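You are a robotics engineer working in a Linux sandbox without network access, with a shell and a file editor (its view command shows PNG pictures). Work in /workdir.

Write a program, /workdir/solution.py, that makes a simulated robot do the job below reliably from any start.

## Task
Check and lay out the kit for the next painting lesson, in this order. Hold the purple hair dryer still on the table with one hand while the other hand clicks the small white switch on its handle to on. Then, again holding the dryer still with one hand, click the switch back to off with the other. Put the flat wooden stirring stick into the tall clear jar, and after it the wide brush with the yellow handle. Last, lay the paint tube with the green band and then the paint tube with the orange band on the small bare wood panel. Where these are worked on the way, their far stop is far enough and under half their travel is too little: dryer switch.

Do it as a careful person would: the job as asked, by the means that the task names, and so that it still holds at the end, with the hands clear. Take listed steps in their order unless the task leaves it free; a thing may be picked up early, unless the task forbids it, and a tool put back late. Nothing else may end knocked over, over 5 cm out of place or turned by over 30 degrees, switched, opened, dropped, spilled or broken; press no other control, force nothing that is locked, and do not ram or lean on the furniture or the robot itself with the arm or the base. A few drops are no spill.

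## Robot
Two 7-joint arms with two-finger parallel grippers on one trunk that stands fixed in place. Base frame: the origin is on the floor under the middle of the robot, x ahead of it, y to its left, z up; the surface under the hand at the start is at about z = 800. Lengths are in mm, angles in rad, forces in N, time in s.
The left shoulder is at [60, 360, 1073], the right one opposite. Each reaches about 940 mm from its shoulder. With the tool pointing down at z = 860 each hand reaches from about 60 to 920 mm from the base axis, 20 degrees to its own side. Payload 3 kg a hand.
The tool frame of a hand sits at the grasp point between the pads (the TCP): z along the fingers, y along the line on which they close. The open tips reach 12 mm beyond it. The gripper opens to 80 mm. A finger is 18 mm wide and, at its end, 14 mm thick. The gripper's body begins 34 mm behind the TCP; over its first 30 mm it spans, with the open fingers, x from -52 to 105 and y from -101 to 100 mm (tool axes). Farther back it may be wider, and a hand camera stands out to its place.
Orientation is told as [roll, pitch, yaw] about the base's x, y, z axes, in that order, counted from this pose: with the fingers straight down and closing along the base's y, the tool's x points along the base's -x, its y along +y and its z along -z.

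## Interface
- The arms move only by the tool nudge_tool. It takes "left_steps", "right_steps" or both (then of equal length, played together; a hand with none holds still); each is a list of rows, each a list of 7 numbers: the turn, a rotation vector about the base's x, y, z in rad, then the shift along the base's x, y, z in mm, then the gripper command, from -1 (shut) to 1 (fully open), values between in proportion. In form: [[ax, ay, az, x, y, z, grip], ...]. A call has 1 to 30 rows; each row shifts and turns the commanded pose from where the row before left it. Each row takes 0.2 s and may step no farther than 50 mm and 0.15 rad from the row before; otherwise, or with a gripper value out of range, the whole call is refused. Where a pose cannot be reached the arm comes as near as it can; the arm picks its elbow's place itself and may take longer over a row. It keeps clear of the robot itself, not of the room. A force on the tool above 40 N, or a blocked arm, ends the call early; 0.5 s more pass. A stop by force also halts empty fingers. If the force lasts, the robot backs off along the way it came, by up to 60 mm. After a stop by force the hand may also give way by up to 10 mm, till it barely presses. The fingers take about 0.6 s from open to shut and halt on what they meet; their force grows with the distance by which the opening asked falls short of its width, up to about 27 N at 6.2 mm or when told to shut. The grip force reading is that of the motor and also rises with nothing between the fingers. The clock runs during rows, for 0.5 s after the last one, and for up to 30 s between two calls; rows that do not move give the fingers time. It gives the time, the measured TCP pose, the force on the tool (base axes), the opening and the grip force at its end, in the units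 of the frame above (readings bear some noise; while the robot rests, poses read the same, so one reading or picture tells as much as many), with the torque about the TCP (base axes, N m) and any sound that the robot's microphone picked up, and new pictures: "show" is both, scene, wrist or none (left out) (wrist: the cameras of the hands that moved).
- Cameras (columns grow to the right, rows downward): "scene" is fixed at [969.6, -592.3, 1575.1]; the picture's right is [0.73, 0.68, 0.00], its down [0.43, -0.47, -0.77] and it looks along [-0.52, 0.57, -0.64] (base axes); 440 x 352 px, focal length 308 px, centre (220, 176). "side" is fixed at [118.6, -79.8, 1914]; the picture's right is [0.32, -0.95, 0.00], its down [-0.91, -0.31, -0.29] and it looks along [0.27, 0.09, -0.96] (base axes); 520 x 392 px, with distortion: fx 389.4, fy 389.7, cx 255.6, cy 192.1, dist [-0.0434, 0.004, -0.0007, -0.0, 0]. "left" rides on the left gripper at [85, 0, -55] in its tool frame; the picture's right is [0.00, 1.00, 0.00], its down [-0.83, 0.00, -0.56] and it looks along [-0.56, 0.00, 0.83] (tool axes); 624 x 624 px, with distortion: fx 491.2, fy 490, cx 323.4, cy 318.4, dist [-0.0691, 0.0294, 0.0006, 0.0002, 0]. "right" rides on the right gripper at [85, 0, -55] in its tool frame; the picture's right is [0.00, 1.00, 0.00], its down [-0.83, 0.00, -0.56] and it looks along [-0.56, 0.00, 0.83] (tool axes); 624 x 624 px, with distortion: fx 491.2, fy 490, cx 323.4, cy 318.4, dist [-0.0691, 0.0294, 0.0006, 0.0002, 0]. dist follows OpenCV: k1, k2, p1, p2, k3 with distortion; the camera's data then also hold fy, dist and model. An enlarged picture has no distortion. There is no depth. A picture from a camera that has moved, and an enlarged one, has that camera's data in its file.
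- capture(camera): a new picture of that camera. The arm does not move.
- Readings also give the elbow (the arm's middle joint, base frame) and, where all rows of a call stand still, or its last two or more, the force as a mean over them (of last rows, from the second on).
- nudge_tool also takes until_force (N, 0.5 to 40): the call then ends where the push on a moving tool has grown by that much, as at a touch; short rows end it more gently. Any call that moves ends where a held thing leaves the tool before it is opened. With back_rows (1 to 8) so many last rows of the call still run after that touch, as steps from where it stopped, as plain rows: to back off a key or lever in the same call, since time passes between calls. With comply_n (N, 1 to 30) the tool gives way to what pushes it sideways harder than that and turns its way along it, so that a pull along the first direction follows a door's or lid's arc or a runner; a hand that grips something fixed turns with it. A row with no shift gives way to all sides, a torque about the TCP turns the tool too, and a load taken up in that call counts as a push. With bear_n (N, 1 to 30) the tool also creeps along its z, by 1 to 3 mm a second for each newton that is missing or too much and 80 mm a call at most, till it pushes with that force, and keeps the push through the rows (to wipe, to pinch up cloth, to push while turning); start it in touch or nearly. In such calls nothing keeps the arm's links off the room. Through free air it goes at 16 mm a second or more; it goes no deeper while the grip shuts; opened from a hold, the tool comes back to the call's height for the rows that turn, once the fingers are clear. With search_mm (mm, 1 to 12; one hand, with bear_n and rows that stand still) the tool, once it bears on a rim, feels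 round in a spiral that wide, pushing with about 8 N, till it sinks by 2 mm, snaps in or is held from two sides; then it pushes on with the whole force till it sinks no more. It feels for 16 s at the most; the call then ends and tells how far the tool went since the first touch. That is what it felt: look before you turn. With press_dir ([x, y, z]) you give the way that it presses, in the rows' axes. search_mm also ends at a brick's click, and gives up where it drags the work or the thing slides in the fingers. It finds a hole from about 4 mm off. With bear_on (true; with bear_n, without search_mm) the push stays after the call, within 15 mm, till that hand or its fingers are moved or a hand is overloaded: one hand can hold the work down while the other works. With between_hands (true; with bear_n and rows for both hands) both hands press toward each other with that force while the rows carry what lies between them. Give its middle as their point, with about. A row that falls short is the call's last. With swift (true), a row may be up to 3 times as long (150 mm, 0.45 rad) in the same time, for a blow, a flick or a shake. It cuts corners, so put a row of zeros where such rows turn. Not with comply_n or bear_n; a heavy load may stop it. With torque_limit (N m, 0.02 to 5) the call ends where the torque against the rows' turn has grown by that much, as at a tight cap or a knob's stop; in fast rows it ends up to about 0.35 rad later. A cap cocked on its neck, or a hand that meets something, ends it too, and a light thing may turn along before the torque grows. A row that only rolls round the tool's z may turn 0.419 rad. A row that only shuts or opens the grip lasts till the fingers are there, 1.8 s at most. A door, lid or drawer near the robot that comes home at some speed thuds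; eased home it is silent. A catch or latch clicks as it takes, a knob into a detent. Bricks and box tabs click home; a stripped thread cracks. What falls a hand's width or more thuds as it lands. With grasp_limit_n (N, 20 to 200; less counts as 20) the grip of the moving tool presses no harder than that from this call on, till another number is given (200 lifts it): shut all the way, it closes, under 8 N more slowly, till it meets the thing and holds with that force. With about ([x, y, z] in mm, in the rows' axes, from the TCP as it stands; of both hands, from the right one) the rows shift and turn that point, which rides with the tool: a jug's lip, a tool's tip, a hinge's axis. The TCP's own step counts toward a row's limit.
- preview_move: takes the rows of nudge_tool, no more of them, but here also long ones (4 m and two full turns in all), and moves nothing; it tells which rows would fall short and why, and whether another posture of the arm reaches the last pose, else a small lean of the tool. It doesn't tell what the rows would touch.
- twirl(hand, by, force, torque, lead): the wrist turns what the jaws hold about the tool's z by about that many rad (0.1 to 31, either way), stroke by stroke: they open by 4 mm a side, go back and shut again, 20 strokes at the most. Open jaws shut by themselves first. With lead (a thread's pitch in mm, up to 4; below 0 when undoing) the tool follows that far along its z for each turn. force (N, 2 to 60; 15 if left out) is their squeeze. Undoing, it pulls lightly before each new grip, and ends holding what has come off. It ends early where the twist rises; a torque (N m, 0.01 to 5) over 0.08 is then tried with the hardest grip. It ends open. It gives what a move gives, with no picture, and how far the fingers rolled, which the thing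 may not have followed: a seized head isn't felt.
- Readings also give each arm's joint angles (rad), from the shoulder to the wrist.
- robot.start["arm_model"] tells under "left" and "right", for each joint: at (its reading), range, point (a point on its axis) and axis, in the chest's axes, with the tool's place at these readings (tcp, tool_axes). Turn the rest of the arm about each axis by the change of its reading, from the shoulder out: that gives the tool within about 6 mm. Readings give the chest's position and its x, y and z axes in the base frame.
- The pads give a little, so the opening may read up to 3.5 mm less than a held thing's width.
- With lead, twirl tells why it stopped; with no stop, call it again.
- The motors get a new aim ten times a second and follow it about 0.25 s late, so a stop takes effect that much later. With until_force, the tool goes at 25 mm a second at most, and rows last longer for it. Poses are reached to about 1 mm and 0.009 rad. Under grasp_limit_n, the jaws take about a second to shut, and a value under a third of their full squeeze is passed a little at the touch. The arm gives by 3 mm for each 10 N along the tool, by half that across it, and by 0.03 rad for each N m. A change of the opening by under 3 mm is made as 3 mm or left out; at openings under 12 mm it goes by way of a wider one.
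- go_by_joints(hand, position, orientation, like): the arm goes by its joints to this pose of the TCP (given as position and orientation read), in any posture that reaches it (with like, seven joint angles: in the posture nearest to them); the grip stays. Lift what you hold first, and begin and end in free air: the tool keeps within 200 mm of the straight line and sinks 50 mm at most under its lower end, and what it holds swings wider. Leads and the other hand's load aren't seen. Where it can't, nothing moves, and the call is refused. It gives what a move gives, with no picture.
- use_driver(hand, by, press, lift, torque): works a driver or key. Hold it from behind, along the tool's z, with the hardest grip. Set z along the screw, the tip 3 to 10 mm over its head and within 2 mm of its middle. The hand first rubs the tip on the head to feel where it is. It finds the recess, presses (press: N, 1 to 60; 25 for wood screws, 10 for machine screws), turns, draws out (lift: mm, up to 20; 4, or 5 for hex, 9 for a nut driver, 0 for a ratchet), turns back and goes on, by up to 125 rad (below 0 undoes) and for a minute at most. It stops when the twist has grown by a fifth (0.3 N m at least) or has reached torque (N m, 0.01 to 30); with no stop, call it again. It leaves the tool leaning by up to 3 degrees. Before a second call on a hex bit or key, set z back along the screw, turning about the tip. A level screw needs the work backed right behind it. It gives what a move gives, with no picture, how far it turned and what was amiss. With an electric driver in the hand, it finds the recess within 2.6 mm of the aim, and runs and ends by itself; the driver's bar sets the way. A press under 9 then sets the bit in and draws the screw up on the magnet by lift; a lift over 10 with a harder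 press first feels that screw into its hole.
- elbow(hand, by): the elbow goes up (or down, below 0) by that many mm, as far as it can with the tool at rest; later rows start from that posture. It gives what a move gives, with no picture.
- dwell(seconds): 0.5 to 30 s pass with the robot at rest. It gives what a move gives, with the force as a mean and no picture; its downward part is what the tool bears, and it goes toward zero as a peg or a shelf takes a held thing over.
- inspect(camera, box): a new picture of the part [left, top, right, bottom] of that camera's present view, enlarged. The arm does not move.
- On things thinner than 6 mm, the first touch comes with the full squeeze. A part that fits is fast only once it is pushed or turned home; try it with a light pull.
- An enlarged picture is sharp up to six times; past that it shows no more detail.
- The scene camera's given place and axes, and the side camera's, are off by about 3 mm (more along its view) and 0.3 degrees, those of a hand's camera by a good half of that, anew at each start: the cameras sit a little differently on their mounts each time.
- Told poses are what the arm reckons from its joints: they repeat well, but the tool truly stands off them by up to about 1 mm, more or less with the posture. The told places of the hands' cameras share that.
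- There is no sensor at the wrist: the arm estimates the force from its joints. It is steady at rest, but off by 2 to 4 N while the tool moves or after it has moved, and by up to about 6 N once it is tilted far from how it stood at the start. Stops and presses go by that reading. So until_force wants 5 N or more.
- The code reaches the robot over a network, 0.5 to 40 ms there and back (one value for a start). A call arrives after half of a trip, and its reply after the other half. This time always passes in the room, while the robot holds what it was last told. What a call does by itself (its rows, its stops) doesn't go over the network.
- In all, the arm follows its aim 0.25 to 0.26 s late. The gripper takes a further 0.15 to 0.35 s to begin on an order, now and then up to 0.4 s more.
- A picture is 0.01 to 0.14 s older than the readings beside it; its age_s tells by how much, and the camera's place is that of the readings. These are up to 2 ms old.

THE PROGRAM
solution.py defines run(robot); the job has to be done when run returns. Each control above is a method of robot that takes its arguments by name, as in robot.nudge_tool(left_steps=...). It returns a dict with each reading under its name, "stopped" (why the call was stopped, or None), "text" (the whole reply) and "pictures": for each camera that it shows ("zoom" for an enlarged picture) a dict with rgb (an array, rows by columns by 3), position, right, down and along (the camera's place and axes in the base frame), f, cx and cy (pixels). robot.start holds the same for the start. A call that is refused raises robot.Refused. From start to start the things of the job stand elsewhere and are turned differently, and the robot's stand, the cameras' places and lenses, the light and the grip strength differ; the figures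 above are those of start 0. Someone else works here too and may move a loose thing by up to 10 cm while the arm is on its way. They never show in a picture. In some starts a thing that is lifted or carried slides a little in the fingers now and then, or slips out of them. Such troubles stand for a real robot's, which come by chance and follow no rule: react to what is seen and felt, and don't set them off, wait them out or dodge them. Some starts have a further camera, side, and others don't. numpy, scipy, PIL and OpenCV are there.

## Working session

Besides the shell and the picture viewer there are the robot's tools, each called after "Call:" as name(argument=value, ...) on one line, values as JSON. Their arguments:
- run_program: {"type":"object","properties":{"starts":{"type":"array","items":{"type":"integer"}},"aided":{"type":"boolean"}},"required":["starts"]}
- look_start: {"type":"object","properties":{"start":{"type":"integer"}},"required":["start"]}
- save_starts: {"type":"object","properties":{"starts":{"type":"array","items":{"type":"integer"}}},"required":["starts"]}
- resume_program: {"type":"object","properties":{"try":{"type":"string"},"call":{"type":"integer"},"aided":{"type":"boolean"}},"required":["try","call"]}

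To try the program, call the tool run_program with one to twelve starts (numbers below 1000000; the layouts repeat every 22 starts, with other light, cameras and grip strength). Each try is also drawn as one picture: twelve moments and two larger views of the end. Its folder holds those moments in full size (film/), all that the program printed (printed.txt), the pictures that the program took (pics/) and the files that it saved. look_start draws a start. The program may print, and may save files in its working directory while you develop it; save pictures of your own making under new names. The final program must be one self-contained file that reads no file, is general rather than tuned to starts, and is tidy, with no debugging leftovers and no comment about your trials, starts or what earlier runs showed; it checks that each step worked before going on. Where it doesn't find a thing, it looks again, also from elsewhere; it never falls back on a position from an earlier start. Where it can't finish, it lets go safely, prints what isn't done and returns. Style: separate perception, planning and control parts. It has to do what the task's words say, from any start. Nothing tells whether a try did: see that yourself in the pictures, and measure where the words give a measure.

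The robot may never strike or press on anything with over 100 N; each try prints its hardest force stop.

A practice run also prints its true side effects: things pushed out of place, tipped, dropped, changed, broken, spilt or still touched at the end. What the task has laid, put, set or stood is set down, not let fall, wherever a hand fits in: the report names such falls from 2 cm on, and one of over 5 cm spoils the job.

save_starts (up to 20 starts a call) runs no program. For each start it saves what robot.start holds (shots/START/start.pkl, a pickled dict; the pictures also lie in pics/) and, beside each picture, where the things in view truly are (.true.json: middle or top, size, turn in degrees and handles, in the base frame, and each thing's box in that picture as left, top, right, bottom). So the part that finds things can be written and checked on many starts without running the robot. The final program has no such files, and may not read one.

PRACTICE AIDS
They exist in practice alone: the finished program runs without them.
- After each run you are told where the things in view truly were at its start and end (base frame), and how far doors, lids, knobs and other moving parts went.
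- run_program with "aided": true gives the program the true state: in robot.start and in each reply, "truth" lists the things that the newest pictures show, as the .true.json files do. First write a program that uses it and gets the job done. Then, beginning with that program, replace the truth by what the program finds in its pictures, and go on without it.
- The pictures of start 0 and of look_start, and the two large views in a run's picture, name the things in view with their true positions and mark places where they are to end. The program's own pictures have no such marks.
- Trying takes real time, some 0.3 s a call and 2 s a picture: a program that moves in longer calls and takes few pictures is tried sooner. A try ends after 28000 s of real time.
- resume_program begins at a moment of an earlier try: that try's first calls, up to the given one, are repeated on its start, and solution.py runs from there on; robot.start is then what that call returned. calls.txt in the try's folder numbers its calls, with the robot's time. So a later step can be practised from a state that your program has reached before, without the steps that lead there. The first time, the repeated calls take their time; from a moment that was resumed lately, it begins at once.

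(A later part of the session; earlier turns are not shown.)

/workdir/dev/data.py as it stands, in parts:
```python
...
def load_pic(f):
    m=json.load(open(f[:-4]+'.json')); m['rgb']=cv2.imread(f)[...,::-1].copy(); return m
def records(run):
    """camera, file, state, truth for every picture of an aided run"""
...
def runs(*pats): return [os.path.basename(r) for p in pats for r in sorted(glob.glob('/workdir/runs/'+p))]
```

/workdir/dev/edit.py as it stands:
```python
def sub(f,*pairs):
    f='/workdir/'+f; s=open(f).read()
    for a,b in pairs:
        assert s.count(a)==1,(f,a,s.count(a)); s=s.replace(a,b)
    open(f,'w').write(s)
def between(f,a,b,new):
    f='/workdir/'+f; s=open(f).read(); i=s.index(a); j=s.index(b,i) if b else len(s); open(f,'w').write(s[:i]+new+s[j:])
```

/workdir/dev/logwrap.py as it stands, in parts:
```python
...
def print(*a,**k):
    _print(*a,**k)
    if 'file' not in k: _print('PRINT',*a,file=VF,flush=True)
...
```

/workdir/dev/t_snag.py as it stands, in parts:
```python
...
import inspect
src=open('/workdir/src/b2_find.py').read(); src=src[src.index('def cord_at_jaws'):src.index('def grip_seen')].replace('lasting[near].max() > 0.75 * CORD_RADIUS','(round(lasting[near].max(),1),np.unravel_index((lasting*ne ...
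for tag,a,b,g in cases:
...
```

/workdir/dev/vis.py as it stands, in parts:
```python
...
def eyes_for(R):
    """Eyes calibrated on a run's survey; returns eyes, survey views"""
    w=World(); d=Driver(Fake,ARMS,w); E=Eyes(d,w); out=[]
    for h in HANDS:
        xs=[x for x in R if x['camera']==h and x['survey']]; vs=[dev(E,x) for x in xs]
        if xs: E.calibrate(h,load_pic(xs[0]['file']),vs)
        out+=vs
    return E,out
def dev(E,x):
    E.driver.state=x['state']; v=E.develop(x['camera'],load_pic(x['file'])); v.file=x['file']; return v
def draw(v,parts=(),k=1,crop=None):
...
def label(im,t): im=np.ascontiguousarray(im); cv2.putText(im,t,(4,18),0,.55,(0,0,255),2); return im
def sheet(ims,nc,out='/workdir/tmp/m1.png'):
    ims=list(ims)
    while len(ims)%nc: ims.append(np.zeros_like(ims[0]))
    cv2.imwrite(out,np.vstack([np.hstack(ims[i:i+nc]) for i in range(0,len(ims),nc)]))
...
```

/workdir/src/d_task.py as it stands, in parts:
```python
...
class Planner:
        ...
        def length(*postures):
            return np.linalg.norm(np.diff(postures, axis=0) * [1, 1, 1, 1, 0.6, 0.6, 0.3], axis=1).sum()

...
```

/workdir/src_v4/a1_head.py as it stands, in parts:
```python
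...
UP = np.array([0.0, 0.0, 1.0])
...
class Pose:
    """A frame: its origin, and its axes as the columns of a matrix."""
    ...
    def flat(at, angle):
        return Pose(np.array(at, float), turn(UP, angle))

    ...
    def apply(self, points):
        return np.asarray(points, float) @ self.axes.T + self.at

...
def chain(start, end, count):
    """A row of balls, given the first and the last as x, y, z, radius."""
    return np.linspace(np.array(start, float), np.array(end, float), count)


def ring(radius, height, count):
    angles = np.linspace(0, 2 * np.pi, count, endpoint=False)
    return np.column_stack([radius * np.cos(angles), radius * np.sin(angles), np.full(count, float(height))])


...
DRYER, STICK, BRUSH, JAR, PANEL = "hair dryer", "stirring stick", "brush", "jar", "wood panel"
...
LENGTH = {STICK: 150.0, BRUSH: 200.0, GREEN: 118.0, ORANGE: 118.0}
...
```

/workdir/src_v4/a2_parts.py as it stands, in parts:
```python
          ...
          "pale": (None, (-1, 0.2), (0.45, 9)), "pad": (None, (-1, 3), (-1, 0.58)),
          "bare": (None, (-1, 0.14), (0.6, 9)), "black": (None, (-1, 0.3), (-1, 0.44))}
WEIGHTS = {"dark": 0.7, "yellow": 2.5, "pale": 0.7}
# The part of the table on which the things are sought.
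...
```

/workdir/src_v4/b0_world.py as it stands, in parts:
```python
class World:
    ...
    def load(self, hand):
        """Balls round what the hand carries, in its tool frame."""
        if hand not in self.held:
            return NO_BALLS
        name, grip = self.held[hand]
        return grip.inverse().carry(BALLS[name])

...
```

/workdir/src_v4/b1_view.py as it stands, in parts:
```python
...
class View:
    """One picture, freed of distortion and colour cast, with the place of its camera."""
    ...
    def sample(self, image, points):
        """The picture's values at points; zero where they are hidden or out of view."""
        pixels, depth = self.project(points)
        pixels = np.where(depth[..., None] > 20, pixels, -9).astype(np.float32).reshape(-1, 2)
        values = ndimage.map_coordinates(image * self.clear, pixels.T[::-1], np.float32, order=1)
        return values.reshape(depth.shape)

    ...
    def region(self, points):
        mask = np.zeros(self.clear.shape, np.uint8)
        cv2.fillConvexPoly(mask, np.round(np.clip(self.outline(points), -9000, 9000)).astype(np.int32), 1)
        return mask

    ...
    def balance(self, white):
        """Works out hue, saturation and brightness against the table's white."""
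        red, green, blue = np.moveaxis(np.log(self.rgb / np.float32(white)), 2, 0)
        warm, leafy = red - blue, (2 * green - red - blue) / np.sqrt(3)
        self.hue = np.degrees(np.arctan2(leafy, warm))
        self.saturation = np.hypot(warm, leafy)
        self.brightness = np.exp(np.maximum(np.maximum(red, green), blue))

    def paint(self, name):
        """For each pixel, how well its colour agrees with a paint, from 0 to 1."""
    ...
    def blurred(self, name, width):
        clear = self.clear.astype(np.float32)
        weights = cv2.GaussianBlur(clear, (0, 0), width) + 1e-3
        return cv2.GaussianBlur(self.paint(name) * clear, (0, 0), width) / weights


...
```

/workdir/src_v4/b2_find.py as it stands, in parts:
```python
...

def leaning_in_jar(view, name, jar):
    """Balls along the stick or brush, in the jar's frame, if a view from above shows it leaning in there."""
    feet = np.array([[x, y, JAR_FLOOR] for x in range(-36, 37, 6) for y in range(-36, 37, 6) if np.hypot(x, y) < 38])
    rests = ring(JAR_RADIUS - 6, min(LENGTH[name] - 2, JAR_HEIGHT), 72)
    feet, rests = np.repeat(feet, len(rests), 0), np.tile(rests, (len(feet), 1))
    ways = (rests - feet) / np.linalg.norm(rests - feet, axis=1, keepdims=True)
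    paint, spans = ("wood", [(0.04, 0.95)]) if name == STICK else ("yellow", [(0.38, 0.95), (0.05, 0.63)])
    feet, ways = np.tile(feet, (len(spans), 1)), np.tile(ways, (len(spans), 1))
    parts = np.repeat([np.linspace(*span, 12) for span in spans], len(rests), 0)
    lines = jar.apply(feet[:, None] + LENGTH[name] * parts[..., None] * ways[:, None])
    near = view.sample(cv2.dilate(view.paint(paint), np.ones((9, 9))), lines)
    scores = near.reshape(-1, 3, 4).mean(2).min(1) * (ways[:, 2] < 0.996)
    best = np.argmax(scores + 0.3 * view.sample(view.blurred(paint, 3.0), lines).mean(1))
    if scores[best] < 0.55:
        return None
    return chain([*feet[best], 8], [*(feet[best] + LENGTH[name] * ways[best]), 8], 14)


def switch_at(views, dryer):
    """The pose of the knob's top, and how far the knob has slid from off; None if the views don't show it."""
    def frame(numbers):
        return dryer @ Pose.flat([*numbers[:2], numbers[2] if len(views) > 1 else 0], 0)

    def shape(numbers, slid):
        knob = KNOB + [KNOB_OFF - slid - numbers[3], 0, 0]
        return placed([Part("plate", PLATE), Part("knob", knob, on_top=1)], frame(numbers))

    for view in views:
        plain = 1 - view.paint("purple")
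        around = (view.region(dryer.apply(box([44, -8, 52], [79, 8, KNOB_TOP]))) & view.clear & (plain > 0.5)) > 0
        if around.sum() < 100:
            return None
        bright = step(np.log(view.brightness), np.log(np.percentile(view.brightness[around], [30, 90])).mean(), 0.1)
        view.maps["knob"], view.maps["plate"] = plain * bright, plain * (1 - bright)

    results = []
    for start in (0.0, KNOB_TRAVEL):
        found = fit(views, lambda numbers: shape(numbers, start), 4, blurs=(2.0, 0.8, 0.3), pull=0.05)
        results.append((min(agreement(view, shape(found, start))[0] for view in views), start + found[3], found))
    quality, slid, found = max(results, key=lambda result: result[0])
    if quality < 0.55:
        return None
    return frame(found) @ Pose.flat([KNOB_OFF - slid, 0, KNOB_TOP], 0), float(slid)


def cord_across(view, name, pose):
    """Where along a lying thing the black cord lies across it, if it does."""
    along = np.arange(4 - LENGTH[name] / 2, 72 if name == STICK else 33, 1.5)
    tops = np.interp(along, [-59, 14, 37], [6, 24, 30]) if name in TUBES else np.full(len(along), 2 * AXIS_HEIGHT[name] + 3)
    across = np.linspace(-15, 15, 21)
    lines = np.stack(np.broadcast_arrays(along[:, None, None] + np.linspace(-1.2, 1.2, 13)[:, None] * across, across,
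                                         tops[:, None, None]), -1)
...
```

Call:
run_program(starts=[110000,110001,110002,110003,110004,110005], aided=true)

```text
start 110000: the program ran to its end; ended at 283 s after 165 calls; force stops 0; side effects: none; picture: runs/018_start110000/film.png
truly, at the start (base frame, mm): hair dryer middle [590.0, -194.0, 835.0], turned 90.0 degrees; dryer switch middle [599.0, -232.0, 855.0], slid to 0.0 (shut 0.0, open 13.0); stirring stick middle [490.0, 97.0, 801.0], turned 146.0 degrees; clear water jar middle [434.0, 282.0, 885.0], turned 23.0 degrees; yellow gesso brush middle [369.0, -176.0, 805.0], turned 10.0 degrees; green paint tube middle [324.0, -249.0, 809.0], turned 7.0 degrees; bare wood panel middle [700.0, -50.0, 804.0], turned 90.0 degrees; orange paint tube middle [777.0, -177.0, 810.0], turned -159.0 degrees; hair dryer cord middle [465.0, -416.0, 807.0]
truly, at the end (base frame, mm): hair dryer middle [590.0, -193.0, 835.0], turned 91.0 degrees; dryer switch middle [600.0, -231.0, 855.0], slid to 0.0 (shut 0.0, open 13.0); stirring stick middle [406.0, 280.0, 878.0], turned 9.0 degrees; clear water jar middle [434.0, 282.0, 885.0], turned 23.0 degrees; yellow gesso brush middle [367.0, -173.0, 805.0], turned 10.0 degrees; green paint tube middle [695.0, -65.0, 818.0], turned 172.0 degrees; bare wood panel middle [700.0, -50.0, 804.0], turned 90.0 degrees; orange paint tube middle [690.0, -9.0, 819.0], turned 1.0 degrees
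truly, parts that move: dryer switch slides from 0 (shut) to 13 (open) mm: 0 at the start, 0 to 13 on the way, 0 at the end
FAULT early stirring stick by 44 turn -0.22 @38
seek stirring stick True @ 42
FAULT drop start brush [ 298.3 -187.8  943.8] @ 83
Trouble while trying to put the brush into the jar: the brush slipped out of the left hand
FAULT goal wood panel by 48 turn -0.05 @104
seek wood panel True @ 106
FAULT drop mid orange paint tube [ 745.7 -100.6  936. ] @ 132
Trouble while trying to put the orange paint tube on the wood panel: the orange paint tube slipped out of the right hand
seek orange paint tube True @ 139
Done.

start 110001: the program ran to its end; ended at 344 s after 218 calls; force stops 0; side effects: none; picture: runs/018_start110001/film.png
truly, at the start (base frame, mm): hair dryer middle [540.0, -144.0, 835.0], turned 90.0 degrees; dryer switch middle [549.0, -182.0, 855.0], slid to 0.0 (shut 0.0, open 13.0); stirring stick middle [334.0, 75.0, 801.0], turned -81.0 degrees; clear water jar middle [378.0, 251.0, 885.0], turned 18.0 degrees; yellow gesso brush middle [251.0, 124.0, 805.0], turned -90.0 degrees; green paint tube middle [291.0, -160.0, 809.0], turned -25.0 degrees; bare wood panel middle [650.0, 0.0, 804.0], turned 90.0 degrees; orange paint tube middle [767.0, -171.0, 810.0], turned 140.0 degrees
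truly, at the end (base frame, mm): hair dryer middle [541.0, -145.0, 835.0], turned 90.0 degrees; dryer switch middle [550.0, -183.0, 855.0], slid to 0.0 (shut 0.0, open 13.0); stirring stick middle [351.0, 241.0, 878.0], turned -142.0 degrees; clear water jar middle [378.0, 251.0, 885.0], turned 18.0 degrees; yellow gesso brush middle [358.0, 254.0, 900.0], turned 170.0 degrees; green paint tube middle [650.0, 31.0, 818.0], turned 0.0 degrees; bare wood panel middle [650.0, 0.0, 804.0], turned 90.0 degrees; orange paint tube middle [649.0, -30.0, 819.0], turned 180.0 degrees
truly, parts that move: dryer switch slides from 0 (shut) to 13 (open) mm: 0 at the start, 0 to 13 on the way, 0 at the end
FAULT early hair dryer by 76 turn -0.39 @2
seek hair dryer True @ 7
FAULT drop mid stirring stick [ 362.3   30.1 1008.6] @ 55
Trouble while trying to put the stirring stick into the jar: the stirring stick slipped out of the left hand
seek stirring stick True @ 66
FAULT late brush by 56 turn 0.19 @108
Trouble while trying to put the brush into the jar: the fingers met something over the brush
seek brush True @ 113
FAULT late green paint tube by 45 turn -0.17 @153
Trouble while trying to put the green paint tube on the wood panel: the fingers met something over the green paint tube
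seek green paint tube True @ 158
FAULT late orange paint tube by 46 turn -0.05 @189
Trouble while trying to put the orange paint tube on the wood panel: the fingers met something over the orange paint tube
seek orange paint tube True @ 194
Done.

start 110002: the program ran to its end; ended at 426 s after 259 calls; force stops 0; side effects: none; picture: runs/018_start110002/film.png
truly, at the start (base frame, mm): hair dryer middle [590.0, -94.0, 835.0], turned 90.0 degrees; dryer switch middle [599.0, -132.0, 855.0], slid to 0.0 (shut 0.0, open 13.0); stirring stick middle [462.0, 64.0, 801.0], turned 139.0 degrees; clear water jar middle [411.0, 221.0, 885.0], turned -176.0 degrees; yellow gesso brush middle [341.0, 337.0, 805.0], turned 157.0 degrees; green paint tube middle [409.0, -116.0, 809.0], turned -83.0 degrees; bare wood panel middle [700.0, 50.0, 804.0], turned 90.0 degrees; orange paint tube middle [771.0, -241.0, 810.0], turned 135.0 degrees; hair dryer cord middle [451.0, -317.0, 807.0]
truly, at the end (base frame, mm): hair dryer middle [590.0, -94.0, 835.0], turned 90.0 degrees; dryer switch middle [599.0, -132.0, 855.0], slid to 0.0 (shut 0.0, open 13.0); stirring stick middle [389.0, 240.0, 878.0], turned -38.0 degrees; clear water jar middle [411.0, 221.0, 885.0], turned -176.0 degrees; yellow gesso brush middle [398.0, 226.0, 898.0], turned -24.0 degrees; green paint tube middle [699.0, 22.0, 818.0], turned 0.0 degrees; bare wood panel middle [700.0, 50.0, 804.0], turned 90.0 degrees; orange paint tube middle [714.0, 84.0, 819.0], turned -180.0 degrees
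truly, parts that move: dryer switch slides from 0 (shut) to 13 (open) mm: 0 at the start, 0 to 13 on the way, 0 at the end
FAULT drop start stirring stick [462.7  63.5 943.8] @ 53
Trouble while trying to put the stirring stick into the jar: the stirring stick slipped out of the right hand
seek stirring stick True @ 67
FAULT late brush by 47 turn 0.20 @129
Trouble while trying to put the brush into the jar: the fingers did not shut on the brush as they should
seek brush True @ 138
FAULT late green paint tube by 17 turn 0.01 @204
Trouble while trying to put the green paint tube on the wood panel: the fingers met something over the green paint tube
FAULT early orange paint tube by 70 turn 0.18 @230
seek orange paint tube True @ 235
Done.

start 110003: the program ran to its end; ended at 382 s after 218 calls; force stops 0; side effects: none; picture: runs/018_start110003/film.png
truly, at the start (base frame, mm): hair dryer middle [640.0, -144.0, 835.0], turned 90.0 degrees; dryer switch middle [649.0, -182.0, 855.0], slid to 0.0 (shut 0.0, open 13.0); stirring stick middle [363.0, 167.0, 801.0], turned -59.0 degrees; clear water jar middle [522.0, 282.0, 885.0], turned -107.0 degrees; yellow gesso brush middle [487.0, -85.0, 805.0], turned -91.0 degrees; green paint tube middle [373.0, 2.0, 809.0], turned 56.0 degrees; bare wood panel middle [858.0, 13.0, 804.0], turned 83.0 degrees; orange paint tube middle [813.0, -253.0, 810.0], turned -137.0 degrees
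truly, at the end (base frame, mm): hair dryer middle [640.0, -142.0, 835.0], turned 92.0 degrees; dryer switch middle [651.0, -180.0, 855.0], slid to 0.0 (shut 0.0, open 13.0); stirring stick middle [495.0, 281.0, 878.0], turned -171.0 degrees; clear water jar middle [522.0, 282.0, 885.0], turned -107.0 degrees; yellow gesso brush middle [517.0, 294.0, 897.0], turned -67.0 degrees; green paint tube middle [856.0, -16.0, 818.0], turned 170.0 degrees; bare wood panel middle [858.0, 13.0, 804.0], turned 83.0 degrees; orange paint tube middle [860.0, 51.0, 819.0], turned 169.0 degrees
truly, parts that move: dryer switch slides from 0 (shut) to 13 (open) mm: 0 at the start, 0 to 13 on the way, 0 at the end
FAULT early hair dryer by 96 turn -0.25 @2
seek hair dryer False @ 7
seek hair dryer True @ 10
FAULT drop start stirring stick [396.8 110.6 945.6] @ 58
Trouble while trying to put the stirring stick into the jar: the stirring stick slipped out of the left hand
seek stirring stick True @ 69
grip x-65 z16 p0.70 r0.00 s+1 -> x-67 z12 p0.69 r0.00 s+1 @ 90
FAULT goal jar by 66 turn 0.00 @116
seek jar True @ 121
seek green paint tube False @ 146
seek green paint tube True @ 151
FAULT goal wood panel by 78 turn 0.08 @166
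FAULT late orange paint tube by 11 turn 0.12 @196
Done.

start 110004: the program ran to its end; ended at 306 s after 170 calls; force stops 0; side effects: none; picture: runs/018_start110004/film.png
truly, at the start (base frame, mm): hair dryer middle [540.0, -194.0, 835.0], turned 90.0 degrees; dryer switch middle [549.0, -232.0, 855.0], slid to 0.0 (shut 0.0, open 13.0); stirring stick middle [382.0, -8.0, 801.0], turned -31.0 degrees; clear water jar middle [331.0, 247.0, 885.0], turned 146.0 degrees; yellow gesso brush middle [270.0, 20.0, 805.0], turned 90.0 degrees; green paint tube middle [275.0, -133.0, 809.0], turned -180.0 degrees; bare wood panel middle [780.0, -140.0, 804.0], turned -72.0 degrees; orange paint tube middle [827.0, -323.0, 810.0], turned -2.0 degrees
truly, at the end (base frame, mm): hair dryer middle [540.0, -194.0, 835.0], turned 90.0 degrees; dryer switch middle [549.0, -233.0, 855.0], slid to 0.0 (shut 0.0, open 13.0); stirring stick middle [306.0, 235.0, 878.0], turned 34.0 degrees; clear water jar middle [331.0, 247.0, 885.0], turned 146.0 degrees; yellow gesso brush middle [266.0, 18.0, 805.0], turned 89.0 degrees; green paint tube middle [753.0, -115.0, 818.0], turned 15.0 degrees; bare wood panel middle [780.0, -140.0, 804.0], turned -72.0 degrees; orange paint tube middle [659.0, -361.0, 810.0], turned -180.0 degrees
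truly, parts that move: dryer switch slides from 0 (shut) to 13 (open) mm: 0 at the start, 0 to 13 on the way, 0 at the end
FAULT early hair dryer by 73 turn 0.03 @2
seek hair dryer True @ 7
FAULT drop start stirring stick [325.2  25.8 945.8] @ 60
Trouble while trying to put the stirring stick into the jar: the stirring stick slipped out of the right hand
seek stirring stick True @ 72
FAULT drop start brush [269.8 -53.6 945. ] @ 115
Trouble while trying to put the brush into the jar: the brush slipped out of the left hand
FAULT late green paint tube by 18 turn 0.32 @130
FAULT goal wood panel by 38 turn -0.01 @162
Trouble while trying to put the orange paint tube on the wood panel: the orange paint tube can't get to the wood panel as it is held
Trouble while trying to put the orange paint tube on the wood panel: no arm can get there
Trouble while trying to put the orange paint tube on the wood panel: no arm can get there
Trouble while trying to put the orange paint tube on the wood panel: no arm can get there
Trouble while trying to put the orange paint tube on the wood panel: no arm can get there
Trouble while trying to put the orange paint tube on the wood panel: no arm can get there
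Trouble while trying to put the orange paint tube on the wood panel: no arm can get there
Not done: put the orange paint tube on the wood panel; make sure that both tubes lie on the panel

start 110005: the program ran to its end; ended at 37 s after 4 calls; force stops 0; side effects: none; picture: runs/018_start110005/film.png
truly, at the start (base frame, mm): hair dryer middle [540.0, -194.0, 835.0], turned 90.0 degrees; dryer switch middle [549.0, -232.0, 855.0], slid to 0.0 (shut 0.0, open 13.0); stirring stick middle [478.0, -48.0, 801.0], turned -170.0 degrees; clear water jar middle [352.0, 53.0, 885.0], turned 100.0 degrees; yellow gesso brush middle [296.0, 236.0, 805.0], turned -8.0 degrees; green paint tube middle [369.0, -117.0, 809.0], turned -2.0 degrees; bare wood panel middle [650.0, -50.0, 804.0], turned 90.0 degrees; orange paint tube middle [862.0, -279.0, 810.0], turned 55.0 degrees; hair dryer cord middle [415.0, -416.0, 807.0]
truly, at the end (base frame, mm): hair dryer middle [540.0, -194.0, 835.0], turned 90.0 degrees; dryer switch middle [549.0, -232.0, 855.0], slid to 0.0 (shut 0.0, open 13.0); stirring stick middle [478.0, -48.0, 801.0], turned -170.0 degrees; clear water jar middle [352.0, 53.0, 885.0], turned 100.0 degrees; yellow gesso brush middle [296.0, 236.0, 805.0], turned -8.0 degrees; green paint tube middle [369.0, -117.0, 809.0], turned -2.0 degrees; bare wood panel middle [650.0, -50.0, 804.0], turned 90.0 degrees; orange paint tube middle [862.0, -279.0, 810.0], turned 55.0 degrees
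truly, parts that move: dryer switch slides from 0 (shut) to 13 (open) mm: 0 at the start, 0 to 0 on the way, 0 at the end
FAULT early hair dryer by 26 turn 0.23 @2
Trouble while trying to switch the hair dryer on and off again: no arm can get there
Trouble while trying to switch the hair dryer on and off again: no arm can get there
Trouble while trying to switch the hair dryer on and off again: no arm can get there
Trouble while trying to switch the hair dryer on and off again: no arm can get there
Trouble while trying to switch the hair dryer on and off again: no arm can get there
Trouble while trying to switch the hair dryer on and off again: no arm can get there
Trouble while trying to switch the hair dryer on and off again: no arm can get there
Not done: switch the hair dryer on and off again; put the stirring stick into the jar; put the brush into the jar; put the green paint tube on the wood panel; put the orange paint tube on the wood panel; make sure that both tubes lie on the panel
```

```bash
cd /workdir; cat dev/t_injar.py; grep -A22 "PRINT FAULT drop start brush" runs/018_start110000/verbose.txt | cut -c1-140; cat > dev/t_injar2.py <<'E'
exec(open('/workdir/dev/vis.py').read())
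import re
cases=[]
for run in runs('009*','01[0-2]*','01[7-9]*','0[2-9]*'):
    if not os.path.exists(f'/workdir/runs/{run}/verbose.txt') or not os.path.exists(f'/workdir/runs/{run}/log.pkl'): continue
    txt=open(f'/workdir/runs/{run}/verbose.txt').read()
    try: R=records(run)
    except Exception as e: print(run,'skip'); continue
    log=pickle.load(open(f'/workdir/runs/{run}/log.pkl','rb')); E=None
    for m in re.finditer(r'> is_in_place (stirring stick|brush)\n(.*?)< is_in_place (\w+)',txt,re.S):
        for c in re.findall(r'\[(\d+)\] capture',m.group(2)):
            c=int(c); E=E or eyes_for(R)[0]; x=[x for x in R if x['call']==c][0]
            if c>=len(log) or JAR not in log[c][3]['places']: continue
            E.world.held={}; v=dev(E,x); jar=Pose.flat(*log[c][3]['places'][JAR])
            before=txt[:m.start()]; n=len(re.findall('> stand_in_jar',before))
            cases.append(dict(run=run,call=c,n=n,jar=jar.at,at=v.at,axes=v.axes,file=x['file'],clear=np.packbits(v.clear),white=E.whites[x['camera']]))
pickle.dump(cases,open('/workdir/tmp/injar.pkl','wb')); print(len(cases),[sum(c['n']==k for c in cases) for k in range(3)])
E
python dev/t_injar2.py
```

```text
exec(open('/workdir/dev/vis.py').read())
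ims=[]
for r in runs('007*'):
    R=records(r); E,vs=eyes_for(R)
    for x in R:
        if x['camera'] not in HANDS: continue
        tp=tool_pose(x['state'],x['camera']); J=truth_places(x['truth'])[JAR]; w=x['state'][x['camera']+'_gripper_width']
        if w>70 and tp.at[2]>1080:
            v=dev(E,x); s=jar_at(v,J)
            if s.share>.95:
                t0=time.time(); res={n:leaning_in_jar(v,n,s.pose) for n in (STICK,BRUSH)}
                print(x['file'][18:],[None if b is None else (s.pose.carry(b)[:,:3].mean(0)-x['truth'][k]['centre']).round() for b,k in zip(res.values(),('stirring stick','yellow gesso brush'))],[x['truth'][k]['centre'][2] for k in ('stirring stick','yellow gesso brush')],'t%.1f'%(time.time()-t0))
        elif w<17 and x['state'][x['camera']+'_grip_force']>10 and not 10<w<13 and np.hypot(*(tp.at-J.at)[:2])<80 and tp.at[2]>1050:
            n,k=(STICK,'stirring stick') if w>10 else (BRUSH,'yellow gesso brush')
            # the grip from the grasp
            g=[y for y in R if y['camera']==x['camera'] and y['call']<x['call'] and n in truth_places(y['truth'])][-1]
            log=pickle.load(open('/workdir/runs/'+r+'/log.pkl','rb')); st=[l[2] for l in log[g['call']:] if l[2].get(x['camera']+'_grip_force',0)>10][0]
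            grip=truth_places(g['truth'])[n].inverse()@tool_pose(st,x['camera']); v=dev(E,x)
            out=[]
            for d in ([0,0,0],[6,0,0],[0,0,.15],[-5,2,-.2]):
                g0=Pose(grip.at+[d[0],0,d[1]],turn([0,1,0],d[2])@grip.axes); g1=grip_seen([v],n,tp,g0); o=tp@g1.inverse()
                out.append((o.at-x['truth'][k]['centre']).round())
            print('   in hand',n,gd(grip),*out,'q',np.round(agreement(v,placed(PARTS[n],tp@grip.inverse())),2))
PRINT FAULT drop start brush [ 298.3 -187.8  943.8] @ 83
  [84] 146.0 nudge left p=[298.3, -187.8, 943.8] F=[-1.9, 0.5, 1.5] w=18.6 
  [85] 147.2 nudge left p=[298.3, -187.8, 943.8] F=[-1.9, 0.4, 1.6] w=0.0 
  [86] 149.6 go_by left p=[406.4, 174.4, 1181.9] F=[-1.3, 0.2, 1.6] w=0.0 
PRINT Trouble while trying to put the brush into the jar: the brush slipped out of the left hand
> recover
  [87] 150.8 nudge left p=[406.9, 174.1, 1181.9] F=[-0.9, 0.1, 1.5] w=23.9 
> is_in_place brush
> find jar
> view_of
> go_to
  [88] 152.1 nudge left p=[406.9, 174.1, 1181.9] F=[-0.9, 0.1, 1.4] w=79.6 
  [89] 154.9 go_by left p=[418.5, 245.8, 1116.8] F=[-4.5, 2.2, 2.3] w=79.6 
< go_to left cost 0.5 [ 418.4  245.7 1116.7]  0.0s
  [90] capture left
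    saw jar [433.4 282.  800. ] 0 q0.94 sh1.00 err [-0.5  0.2] -23.0 
< is_in_place True 0.3s
> take green paint tube
> find wood panel green paint tube
> go_to
  [91] 158.2 nudge left p=[418.5, 245.8, 1116.7] F=[-4.6, 2.2, 2.3] w=51.7 
  [92] 160.7 go_by left p=[341.1, -246.8, 948.5] F=[-1.0, 0.0, 1.8] w=51.7 
< go_to left cost 0.0 [ 341.6 -246.7  818.5] x20 z18 p0.00 r0.00 s+1 0.0s
69 [8, 33, 28]
```

```bash
cd /workdir; cat > dev/t_injar3.py <<'E'
exec(open('/workdir/dev/vis.py').read())
def injar_views():
    out=[]
    for c in pickle.load(open('/workdir/tmp/injar.pkl','rb')):
        v=View(load_pic(c['file']),Pose(c['at'],c['axes'])); v.clear=np.unpackbits(c['clear']).reshape(624,624); v.balance(c['white'])
        n=c['n']
        out.append((c['run'][4:]+f" {c['call']} n{n}",n,v,Pose.flat(c['jar'],0)))
    return out
if __name__=='__main__' and len(sys.argv)>1 and sys.argv[1]=='show':
    V=injar_views(); ims=[]
    for tag,n,v,jar in V:
        r=[leaning_in_jar(v,k,jar) is not None for k in (STICK,BRUSH)]
        if r!=[n>=1,n>=2]: print(tag,r)
    pick=[x for x in V if x[1]==1][-10:]+[x for x in V if x[1]==2][-14:]
    for tag,n,v,jar in pick:
        ims.append(label(draw(v,crop=(jar.at+UP*150,300)),tag[5:]))
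    sheet(ims,6)
E
python dev/t_injar3.py show
```

```text
start0 71 n1 [True, True]
start2 94 n1 [True, True]
start3 71 n1 [True, True]
start4 72 n1 [True, True]
start4019 69 n1 [True, True]
start5 72 n1 [True, True]
start7 72 n1 [True, True]
start19815 70 n1 [True, True]
start33016 72 n1 [True, True]
start110000 71 n1 [True, True]
start110000 90 n1 [True, True]
start110001 99 n1 [True, True]
start110003 102 n1 [True, True]
start110004 103 n1 [True, True]
start110004 124 n1 [True, True]
```

View /workdir/tmp/m1.png

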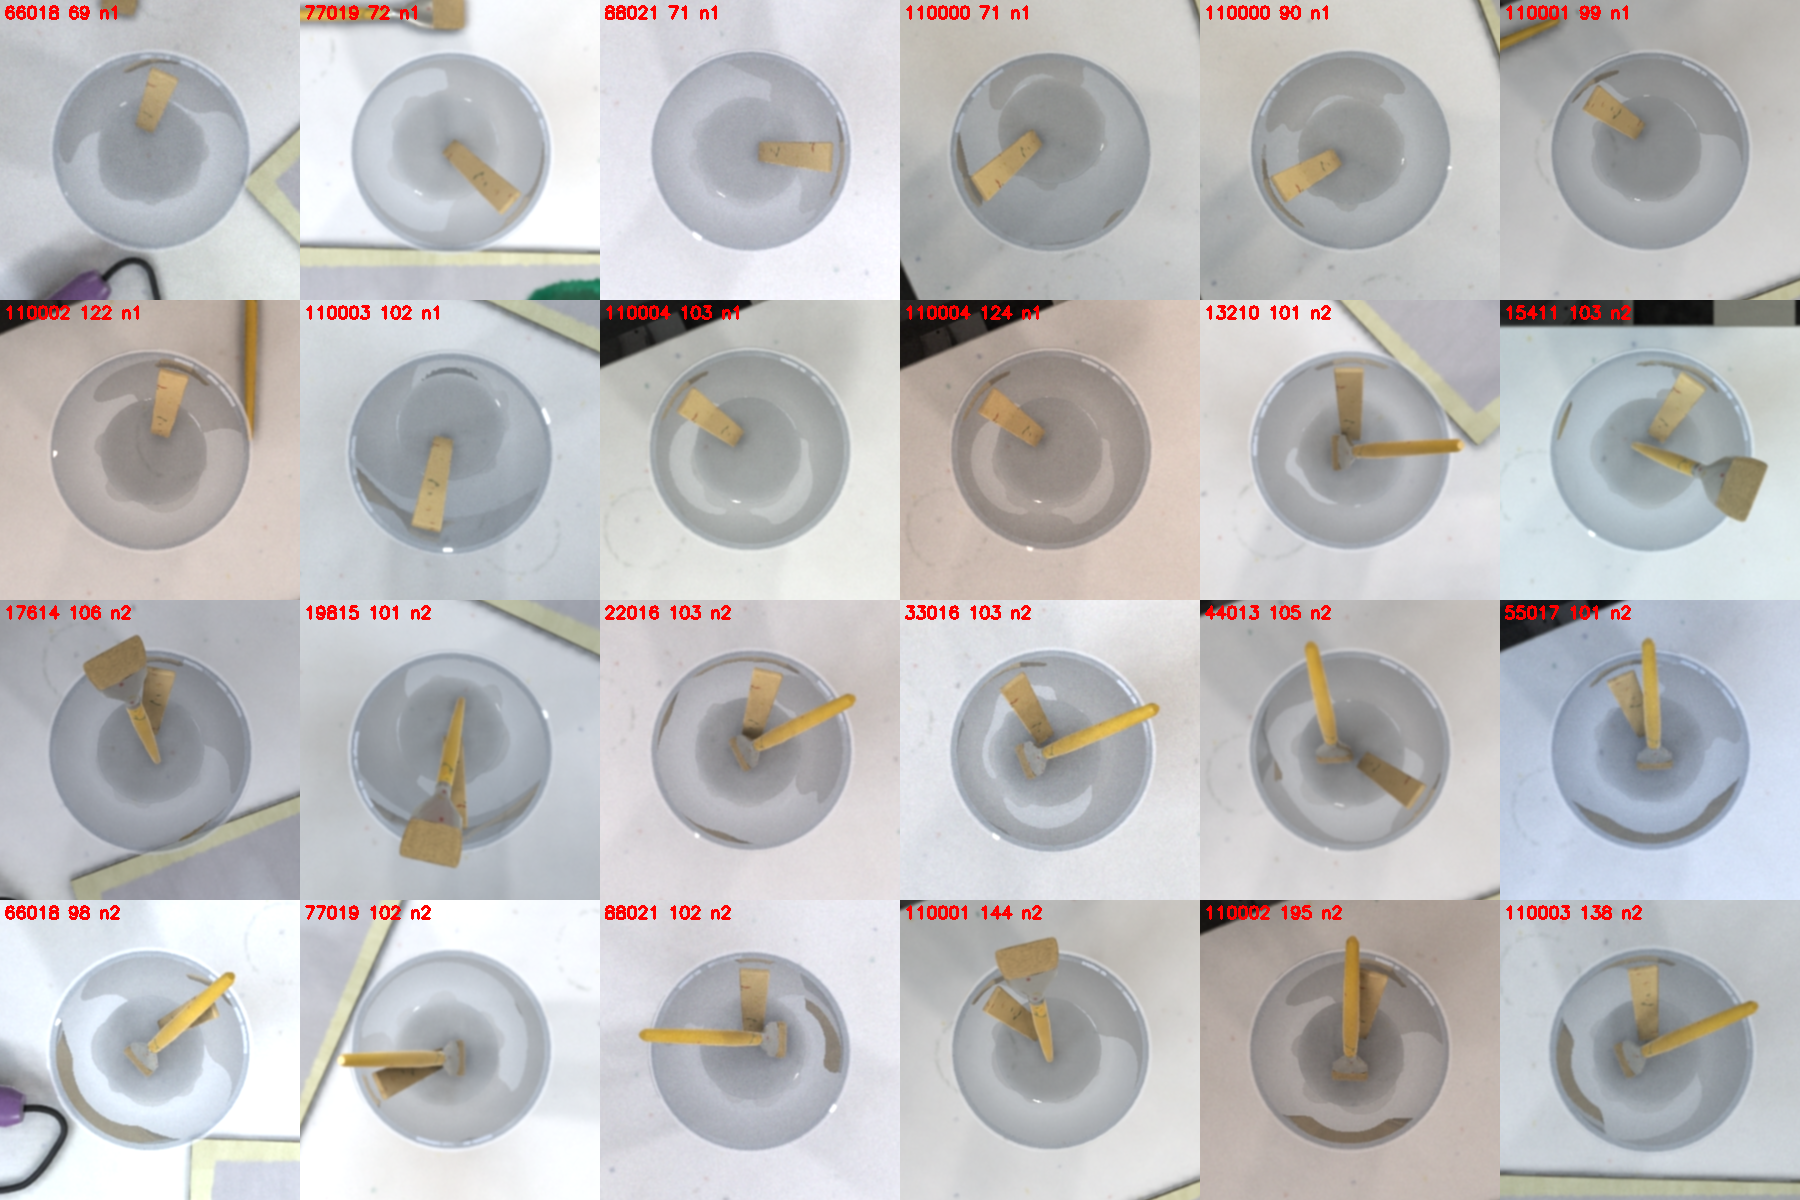

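```bash
cd /workdir; python - <<'E'
import sys; sys.argv=['x']
exec(open('dev/t_injar3.py').read())
res={0:[],1:[],2:[]}
for tag,n,v,jar in injar_views():
    m=(v.region(jar.apply(ring(40,170,24)))>0)&(np.abs(v.hue-15)<15)&(v.brightness>0.4)
    s=np.sort(cv2.GaussianBlur(v.saturation,(0,0),1.2)[m])[::-1]
    res[n].append(round(float(s[150]),2) if len(s)>150 else 0)
for n in res: print(n,sorted(res[n]))
E
```

```text
0 [0, 0, 0, 0, 0, 0, 0, 0]
1 [0.42, 0.45, 0.45, 0.46, 0.46, 0.46, 0.46, 0.47, 0.48, 0.48, 0.48, 0.49, 0.49, 0.49, 0.49, 0.5, 0.5, 0.51, 0.51, 0.52, 0.52, 0.52, 0.52, 0.53, 0.54, 0.54, 0.54, 0.55, 0.55, 0.58, 0.58, 0.58, 0.6]
2 [0.75, 0.75, 0.78, 0.78, 0.81, 0.84, 0.93, 0.94, 0.97, 0.98, 0.99, 1.01, 1.01, 1.01, 1.02, 1.02, 1.03, 1.04, 1.05, 1.05, 1.06, 1.07, 1.09, 1.09, 1.1, 1.1, 1.12, 1.14]
```

```bash
cd /workdir; python - <<'E'
exec(open('dev/edit.py').read())
sub('src/a2_parts.py',
('''"black": (None, (-1, 0.3), (-1, 0.44))}''','''"black": (None, (-1, 0.3), (-1, 0.44)),
          "deep yellow": ((18, 10), (0.68, 3), (0.2, 3))}'''),
('''WEIGHTS = {''','''# The paints along a thing that leans in the jar, either end up: from and to which part of its length.
LEANING = {STICK: [[("wood", 0.04, 0.35), ("wood", 0.35, 0.65), ("wood", 0.65, 0.95)]],
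           BRUSH: [[("yellow", 0.38, 0.6), ("deep yellow", 0.6, 0.85), ("deep yellow", 0.88, 0.97)],
                   [("yellow", 0.05, 0.3), ("deep yellow", 0.3, 0.63), ("wood", 0.89, 0.97)]]}
WEIGHTS = {'''))
between('src/b2_find.py','''    paint, spans = ("wood"''','def switch_at','''    results = []
    for stretches in LEANING[name]:
        lines = [(paint, jar.apply(feet[:, None] + LENGTH[name] * np.linspace(*span, 4)[:, None] * ways[:, None]))
                 for paint, *span in stretches]
        near = [view.sample(cv2.dilate(view.paint(paint), np.ones((7, 7))), line).mean(1) for paint, line in lines]
        exact = [view.sample(view.blurred(paint, 3.0), line).mean(1) for paint, line in lines]
        scores = np.min(near, 0) * (ways[:, 2] < 0.996)
        best = np.argmax(scores + 0.3 * np.mean(exact, 0))
        results.append((scores[best], best))
    score, best = max(results)
    if score < 0.55:
        return None
    return chain([*feet[best], 8], [*(feet[best] + LENGTH[name] * ways[best]), 8], 14)


''')
import sys; sys.argv=['x']
exec(open('dev/t_injar3.py').read())
src=open('/workdir/src/b2_find.py').read(); src=src[src.index('def leaning_in_jar'):src.index('def switch_at')].replace('    if score < 0.55:','    return round(float(score),2)\n    if 0:'); exec(src)
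res={}
for tag,n,v,jar in injar_views():
    for k in (STICK,BRUSH): res.setdefault((k,n),[]).append(leaning_in_jar(v,k,jar))
for k in sorted(res): print(k,sorted(res[k]))
E
sed -n '/take orange/,$p' runs/018_start110004/verbose.txt | cut -c1-150 | head -70;  sed -n '/take green/,/take orange/p' runs/018_start110004/verbose.txt | cut -c1-150 | grep -v "^  \["
```

```text
('brush', 0) [0.0, 0.0, 0.0, 0.0, 0.0, 0.0, 0.0, 0.0]
('brush', 1) [0.0, 0.0, 0.0, 0.01, 0.01, 0.01, 0.02, 0.02, 0.03, 0.03, 0.03, 0.03, 0.04, 0.04, 0.04, 0.04, 0.04, 0.04, 0.05, 0.05, 0.06, 0.08, 0.09, 0.09, 0.1, 0.14, 0.15, 0.18, 0.18, 0.2, 0.2, 0.22, 0.27]
('brush', 2) [0.83, 0.85, 0.85, 0.87, 0.94, 0.99, 0.99, 1.0, 1.0, 1.0, 1.0, 1.0, 1.0, 1.0, 1.0, 1.0, 1.0, 1.0, 1.0, 1.0, 1.0, 1.0, 1.0, 1.0, 1.0, 1.0, 1.0, 1.0]
('stirring stick', 0) [0.0, 0.0, 0.0, 0.0, 0.0, 0.0, 0.0, 0.0]
('stirring stick', 1) [0.99, 0.99, 0.99, 0.99, 0.99, 0.99, 0.99, 0.99, 1.0, 1.0, 1.0, 1.0, 1.0, 1.0, 1.0, 1.0, 1.0, 1.0, 1.0, 1.0, 1.0, 1.0, 1.0, 1.0, 1.0, 1.0, 1.0, 1.0, 1.0, 1.0, 1.0, 1.0, 1.0]
('stirring stick', 2) [0.99, 0.99, 0.99, 0.99, 0.99, 0.99, 0.99, 1.0, 1.0, 1.0, 1.0, 1.0, 1.0, 1.0, 1.0, 1.0, 1.0, 1.0, 1.0, 1.0, 1.0, 1.0, 1.0, 1.0, 1.0, 1.0, 1.0, 1.0]
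> take orange paint tube
> find wood panel orange paint tube
> go_to
  [149] 243.4 nudge right p=[743.4, -154.3, 1006.8] F=[-1.2, -0.8, -0.5] w=52.0 
  [150] 245.8 go_by right p=[845.3, -321.3, 948.3] F=[0.4, 0.6, 0.9] w=52.0 
< go_to right cost 0.2 [ 845.4 -321.6  818.5] x20 z18 p0.00 r0.00 s+1 0.0s
  [151] capture right
> confirm orange paint tube
    saw orange paint tube [ 825.  -322.4  800. ] -1 q0.85 sh1.00 err [-2.   0.5] 0.7 
< confirm True 0.5s
> nearby
< nearby right cost 0.0 [ 845.  -322.9  818.5] x20 z18 p0.00 r0.00 s+1 0.0s
  [152] 247.8 nudge right p=[845.1, -323.5, 948.9] F=[1.0, 0.9, 0.4] w=52.0 
  [153] 248.9 nudge right p=[845.2, -323.0, 863.4] F=[0.1, 1.1, 0.2] w=52.0 
  [154] capture right
> confirm orange paint tube
    saw orange paint tube [ 825.9 -322.1  800. ] -2 q0.89 sh1.00 err [-1.2  0.9] 0.4 
< confirm True 0.4s
> grasp orange paint tube
  [155] 250.1 nudge right p=[845.7, -322.8, 844.2] F=[-0.4, 1.1, 0.1] w=52.0 
  [156] 252.4 nudge right p=[845.7, -322.2, 817.2] F=[-0.1, -0.2, 1.2] w=52.0 
  [157] 253.9 nudge right p=[845.7, -322.4, 817.2] F=[-0.2, -0.3, 0.4] w=31.5 
  [158] 255.4 nudge right p=[845.9, -322.5, 863.2] F=[0.7, 0.5, -0.9] w=31.5 
  [159] capture right
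  [160] 256.8 nudge right p=[845.9, -322.5, 899.5] F=[-0.3, -0.4, -2.7] w=31.5 
  [161] capture right
    SNAG False
  [162] 257.8 nudge right p=[845.8, -322.8, 945.8] F=[1.4, -0.8, -2.1] w=31.5 
PRINT FAULT goal wood panel by 38 turn -0.01 @162
> put right
> find wood panel
> set_down right
> go_to
  [163] 263.2 go_by right p=[640.2, -360.8, 917.2] F=[-0.1, -0.5, -1.7] w=31.5 
< go_to right cost 0.8 [ 640.  -360.   817.2]  0.0s
> lay right
  [164] 263.9 nudge right p=[640.0, -359.4, 917.4] F=[-0.1, -1.9, -1.7] w=31.5 
  [165] 265.0 nudge right p=[639.6, -359.1, 846.5] F=[-0.8, -0.8, 0.4] w=31.5 
  [166] 270.1 nudge right p=[640.1, -359.8, 816.9] F=[0.0, -0.8, 1.2] w=31.5 stopped in row 22 (right hand): the force on the tool changed by as much 
  [167] 271.2 nudge right p=[640.1, -359.9, 816.9] F=[-0.2, -0.6, 1.1] w=42.5 
  [168] 272.5 nudge right p=[639.8, -360.1, 916.7] F=[1.3, -0.1, -0.4] w=42.5 
PRINT Trouble while trying to put the orange paint tube on the wood panel: the orange paint tube can't get to the wood panel as it is held
> recover
  [169] 273.2 nudge right p=[639.6, -360.5, 930.0] F=[0.4, 0.0, -1.8] w=42.5 
> take orange paint tube
> find wood panel orange paint tube
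> go_to
PRINT Trouble while trying to put the orange paint tube on the wood panel: no arm can get there
> recover
> take orange paint tube
> find wood panel orange paint tube
> go_to
PRINT Trouble while trying to put the orange paint tube on the wood panel: no arm can get there
> recover
> take orange paint tube
> find wood panel orange paint tube
> go_to
PRINT Trouble while trying to put the orange paint tube on the wood panel: no arm can get there
> recover
> take orange paint tube
> find wood panel orange paint tube
> go_to
PRINT Trouble while trying to put the orange paint tube on the wood panel: no arm can get there
> recover
> take orange paint tube
> find wood panel orange paint tube
> go_to
PRINT Trouble while trying to put the orange paint tube on the wood panel: no arm can get there
> recover
> take orange paint tube
> take green paint tube
> find wood panel green paint tube
> go_to
< go_to right cost 1.3 [ 252.4 -132.4  820.3] x20 z20 p0.50 r0.00 s+1 0.0s
> confirm green paint tube
    saw green paint tube [ 275.5 -132.5  800. ] -180 q0.80 sh1.00 err [-0.5 -0.5] 0.2 
< confirm True 0.3s
> nearby
< nearby right cost 1.3 [ 255.5 -132.6  820.3] x20 z20 p0.50 r0.00 s+1 0.0s
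> confirm green paint tube
    saw green paint tube [ 275.2 -132.3  800. ] -180 q0.85 sh0.91 err [-0.2 -0.7] 0.4 
< confirm True 0.3s
PRINT FAULT late green paint tube by 18 turn 0.32 @130
> grasp green paint tube
    SNAG False
> put right
> find wood panel
> go_to
< go_to right cost 0.0 [ 788.1 -104.2  829.3]  0.0s
> confirm wood panel
    saw wood panel [ 779.9 -139.3  800. ] 18 q0.99 sh0.43 err [-0.1 -0.7] -179.9 
< confirm True 0.1s
> nearby
< nearby right cost 0.0 [ 789.6 -104.5  829.3]  0.0s
> lay right
> is_in_place green paint tube
> find wood panel
> view_of
> go_to
< go_to right cost 0.2 [ 743.5 -154.3 1006.7]  0.0s
    saw green paint tube [ 752.4 -115.5  809. ] 15 q0.91 sh1.00 err [-0.7 -0.3] -0.3 
    saw wood panel [ 779.9 -139.8  800. ] 18 q1.00 sh0.74 err [-0.  -0.2] -179.9 
< is_in_place True 0.6s
> take orange paint tube
```

```bash
cd /workdir; grep JUMP runs/*/verbose.txt | grep -v "e orange paint tube \[[0-9., -]*8[3-9][0-9].0\]" | awk '{print}' | cut -c1-170 | python -c "
import sys,re
for l in sys.stdin:
    z=[float(x.split(',')[2]) for x in re.findall(r'\[(.*?)\]',l)]
    if abs(z[0]-z[1])<3 and z[0]<816 or 'jar' in l or 'dryer' in l: print(l.rstrip())
"; sed -n '/take green/,/> grasp green/p' runs/018_start110003/verbose.txt | cut -c1-150 | head -40; grep "saw green" runs/018_start110003/verbose.txt | head -5
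```

```text
runs/014_start22016/verbose.txt:JUMP 5 hair dryer [596.0, -95.0, 847.0] 91.0 [595.0, -93.0, 853.0] 92.0
runs/014_start22016/verbose.txt:JUMP 9 hair dryer [595.0, -93.0, 853.0] 92.0 [599.0, -93.0, 863.0] 93.0
runs/014_start22016/verbose.txt:JUMP 13 hair dryer [599.0, -93.0, 863.0] 93.0 [617.0, -90.0, 877.0] 95.0
runs/014_start22016/verbose.txt:JUMP 13 hair dryer cord [454.0, -317.0, 819.0] None [454.0, -316.0, 829.0] None
runs/015_start22016/verbose.txt:JUMP 33 hair dryer [591.0, -94.0, 835.0] 90.0 [590.0, -89.0, 826.0] 90.0
runs/015_start22016/verbose.txt:JUMP 34 hair dryer [590.0, -89.0, 826.0] 90.0 [587.0, -95.0, 835.0] 89.0
runs/018_start110003/verbose.txt:JUMP 199 orange paint tube [813.0, -253.0, 810.0] -136.0 [807.0, -247.0, 811.0] -136.0
> take green paint tube
> find wood panel green paint tube
> go_to
  [139] 230.3 go_by left p=[300.0, 370.1, 1453.1] F=[0.3, 0.7, -1.0] w=80.0 
  [140] 231.4 nudge right p=[299.9, -369.9, 1453.4] F=[0.2, -1.3, -1.0] w=51.8 
  [141] 234.2 go_by right p=[473.4, -182.0, 1241.6] F=[-0.7, -0.6, 0.7] w=51.8 
  [142] 237.1 go_by right p=[385.8, 18.9, 950.2] F=[1.0, 0.4, -1.0] w=51.8 
< go_to right cost 0.7 [385.8  18.8 820.3] x20 z20 p-0.50 r0.00 s+1 0.0s
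  [143] capture right
> confirm green paint tube
    saw green paint tube [373.8   1.8 800. ] 57 q0.94 sh0.74 err [ 0.3 -0.8] 1.2 
< confirm True 0.3s
> nearby
< nearby right cost 0.7 [384.7  18.6 820.3] x20 z20 p-0.50 r0.00 s+1 0.0s
  [144] 239.2 nudge right p=[384.8, 18.2, 950.2] F=[1.2, 0.3, -1.2] w=51.8 
  [145] 240.3 nudge right p=[384.3, 19.2, 865.5] F=[-0.2, 1.1, 0.4] w=51.8 
  [146] capture right
> confirm green paint tube
    SEEK green paint tube False
PRINT seek green paint tube False @ 146
> recover
  [147] 243.8 nudge right p=[384.6, 18.5, 930.6] F=[-1.2, 1.2, -1.7] w=51.8 
> find green paint tube
> view_of
> go_to
  [148] 246.9 go_by right p=[479.2, -181.3, 1231.3] F=[0.4, -0.9, 0.1] w=51.8 
  [149] 249.7 go_by right p=[299.1, -369.8, 1453.7] F=[0.4, 0.0, -1.3] w=51.8 
  [150] 251.9 go_by left p=[409.6, -13.7, 1037.0] F=[0.9, 1.0, -0.3] w=80.0 
< go_to left cost 0.3 [ 410.2  -13.3 1036.7]  0.0s
  [151] capture left
    saw green paint tube [373.6   0.5 800. ] 58 q0.86 sh1.00 err [-0.9 -1.3] 2.1 
    SEEK green paint tube True
PRINT seek green paint tube True @ 151
< confirm False 3.4s
> find wood panel green paint tube
> go_to
  [152] 257.7 go_by left p=[298.9, 370.2, 1453.5] F=[0.7, 0.4, -0.2] w=80.0 
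  [153] 260.5 go_by right p=[472.9, -182.2, 1240.9] F=[-1.0, -0.2, 0.2] w=51.8 
  [154] 263.4 go_by right p=[384.8, 17.0, 950.1] F=[2.0, -0.4, -1.0] w=51.8 
< go_to right cost 0.7 [384.1  17.5 820.3] x20 z20 p-0.50 r0.00 s+1 0.0s
    saw green paint tube [373.9  -1.8 800. ] 56 q0.95 sh1.00 err [-2.6 -2.9] 0.4 
    saw green paint tube [373.9  -0.4 800. ] 59 q0.91 sh0.86 err [-1.5 -2.1] 3.0 
    saw green paint tube [375.   2. 800.] 57 q0.84 sh0.89 err [ 1.1 -1.6] 1.1 
    saw green paint tube [373.8   1.8 800. ] 57 q0.94 sh0.74 err [ 0.3 -0.8] 1.2 
    saw green paint tube [373.6   0.5 800. ] 58 q0.86 sh1.00 err [-0.9 -1.3] 2.1 
```

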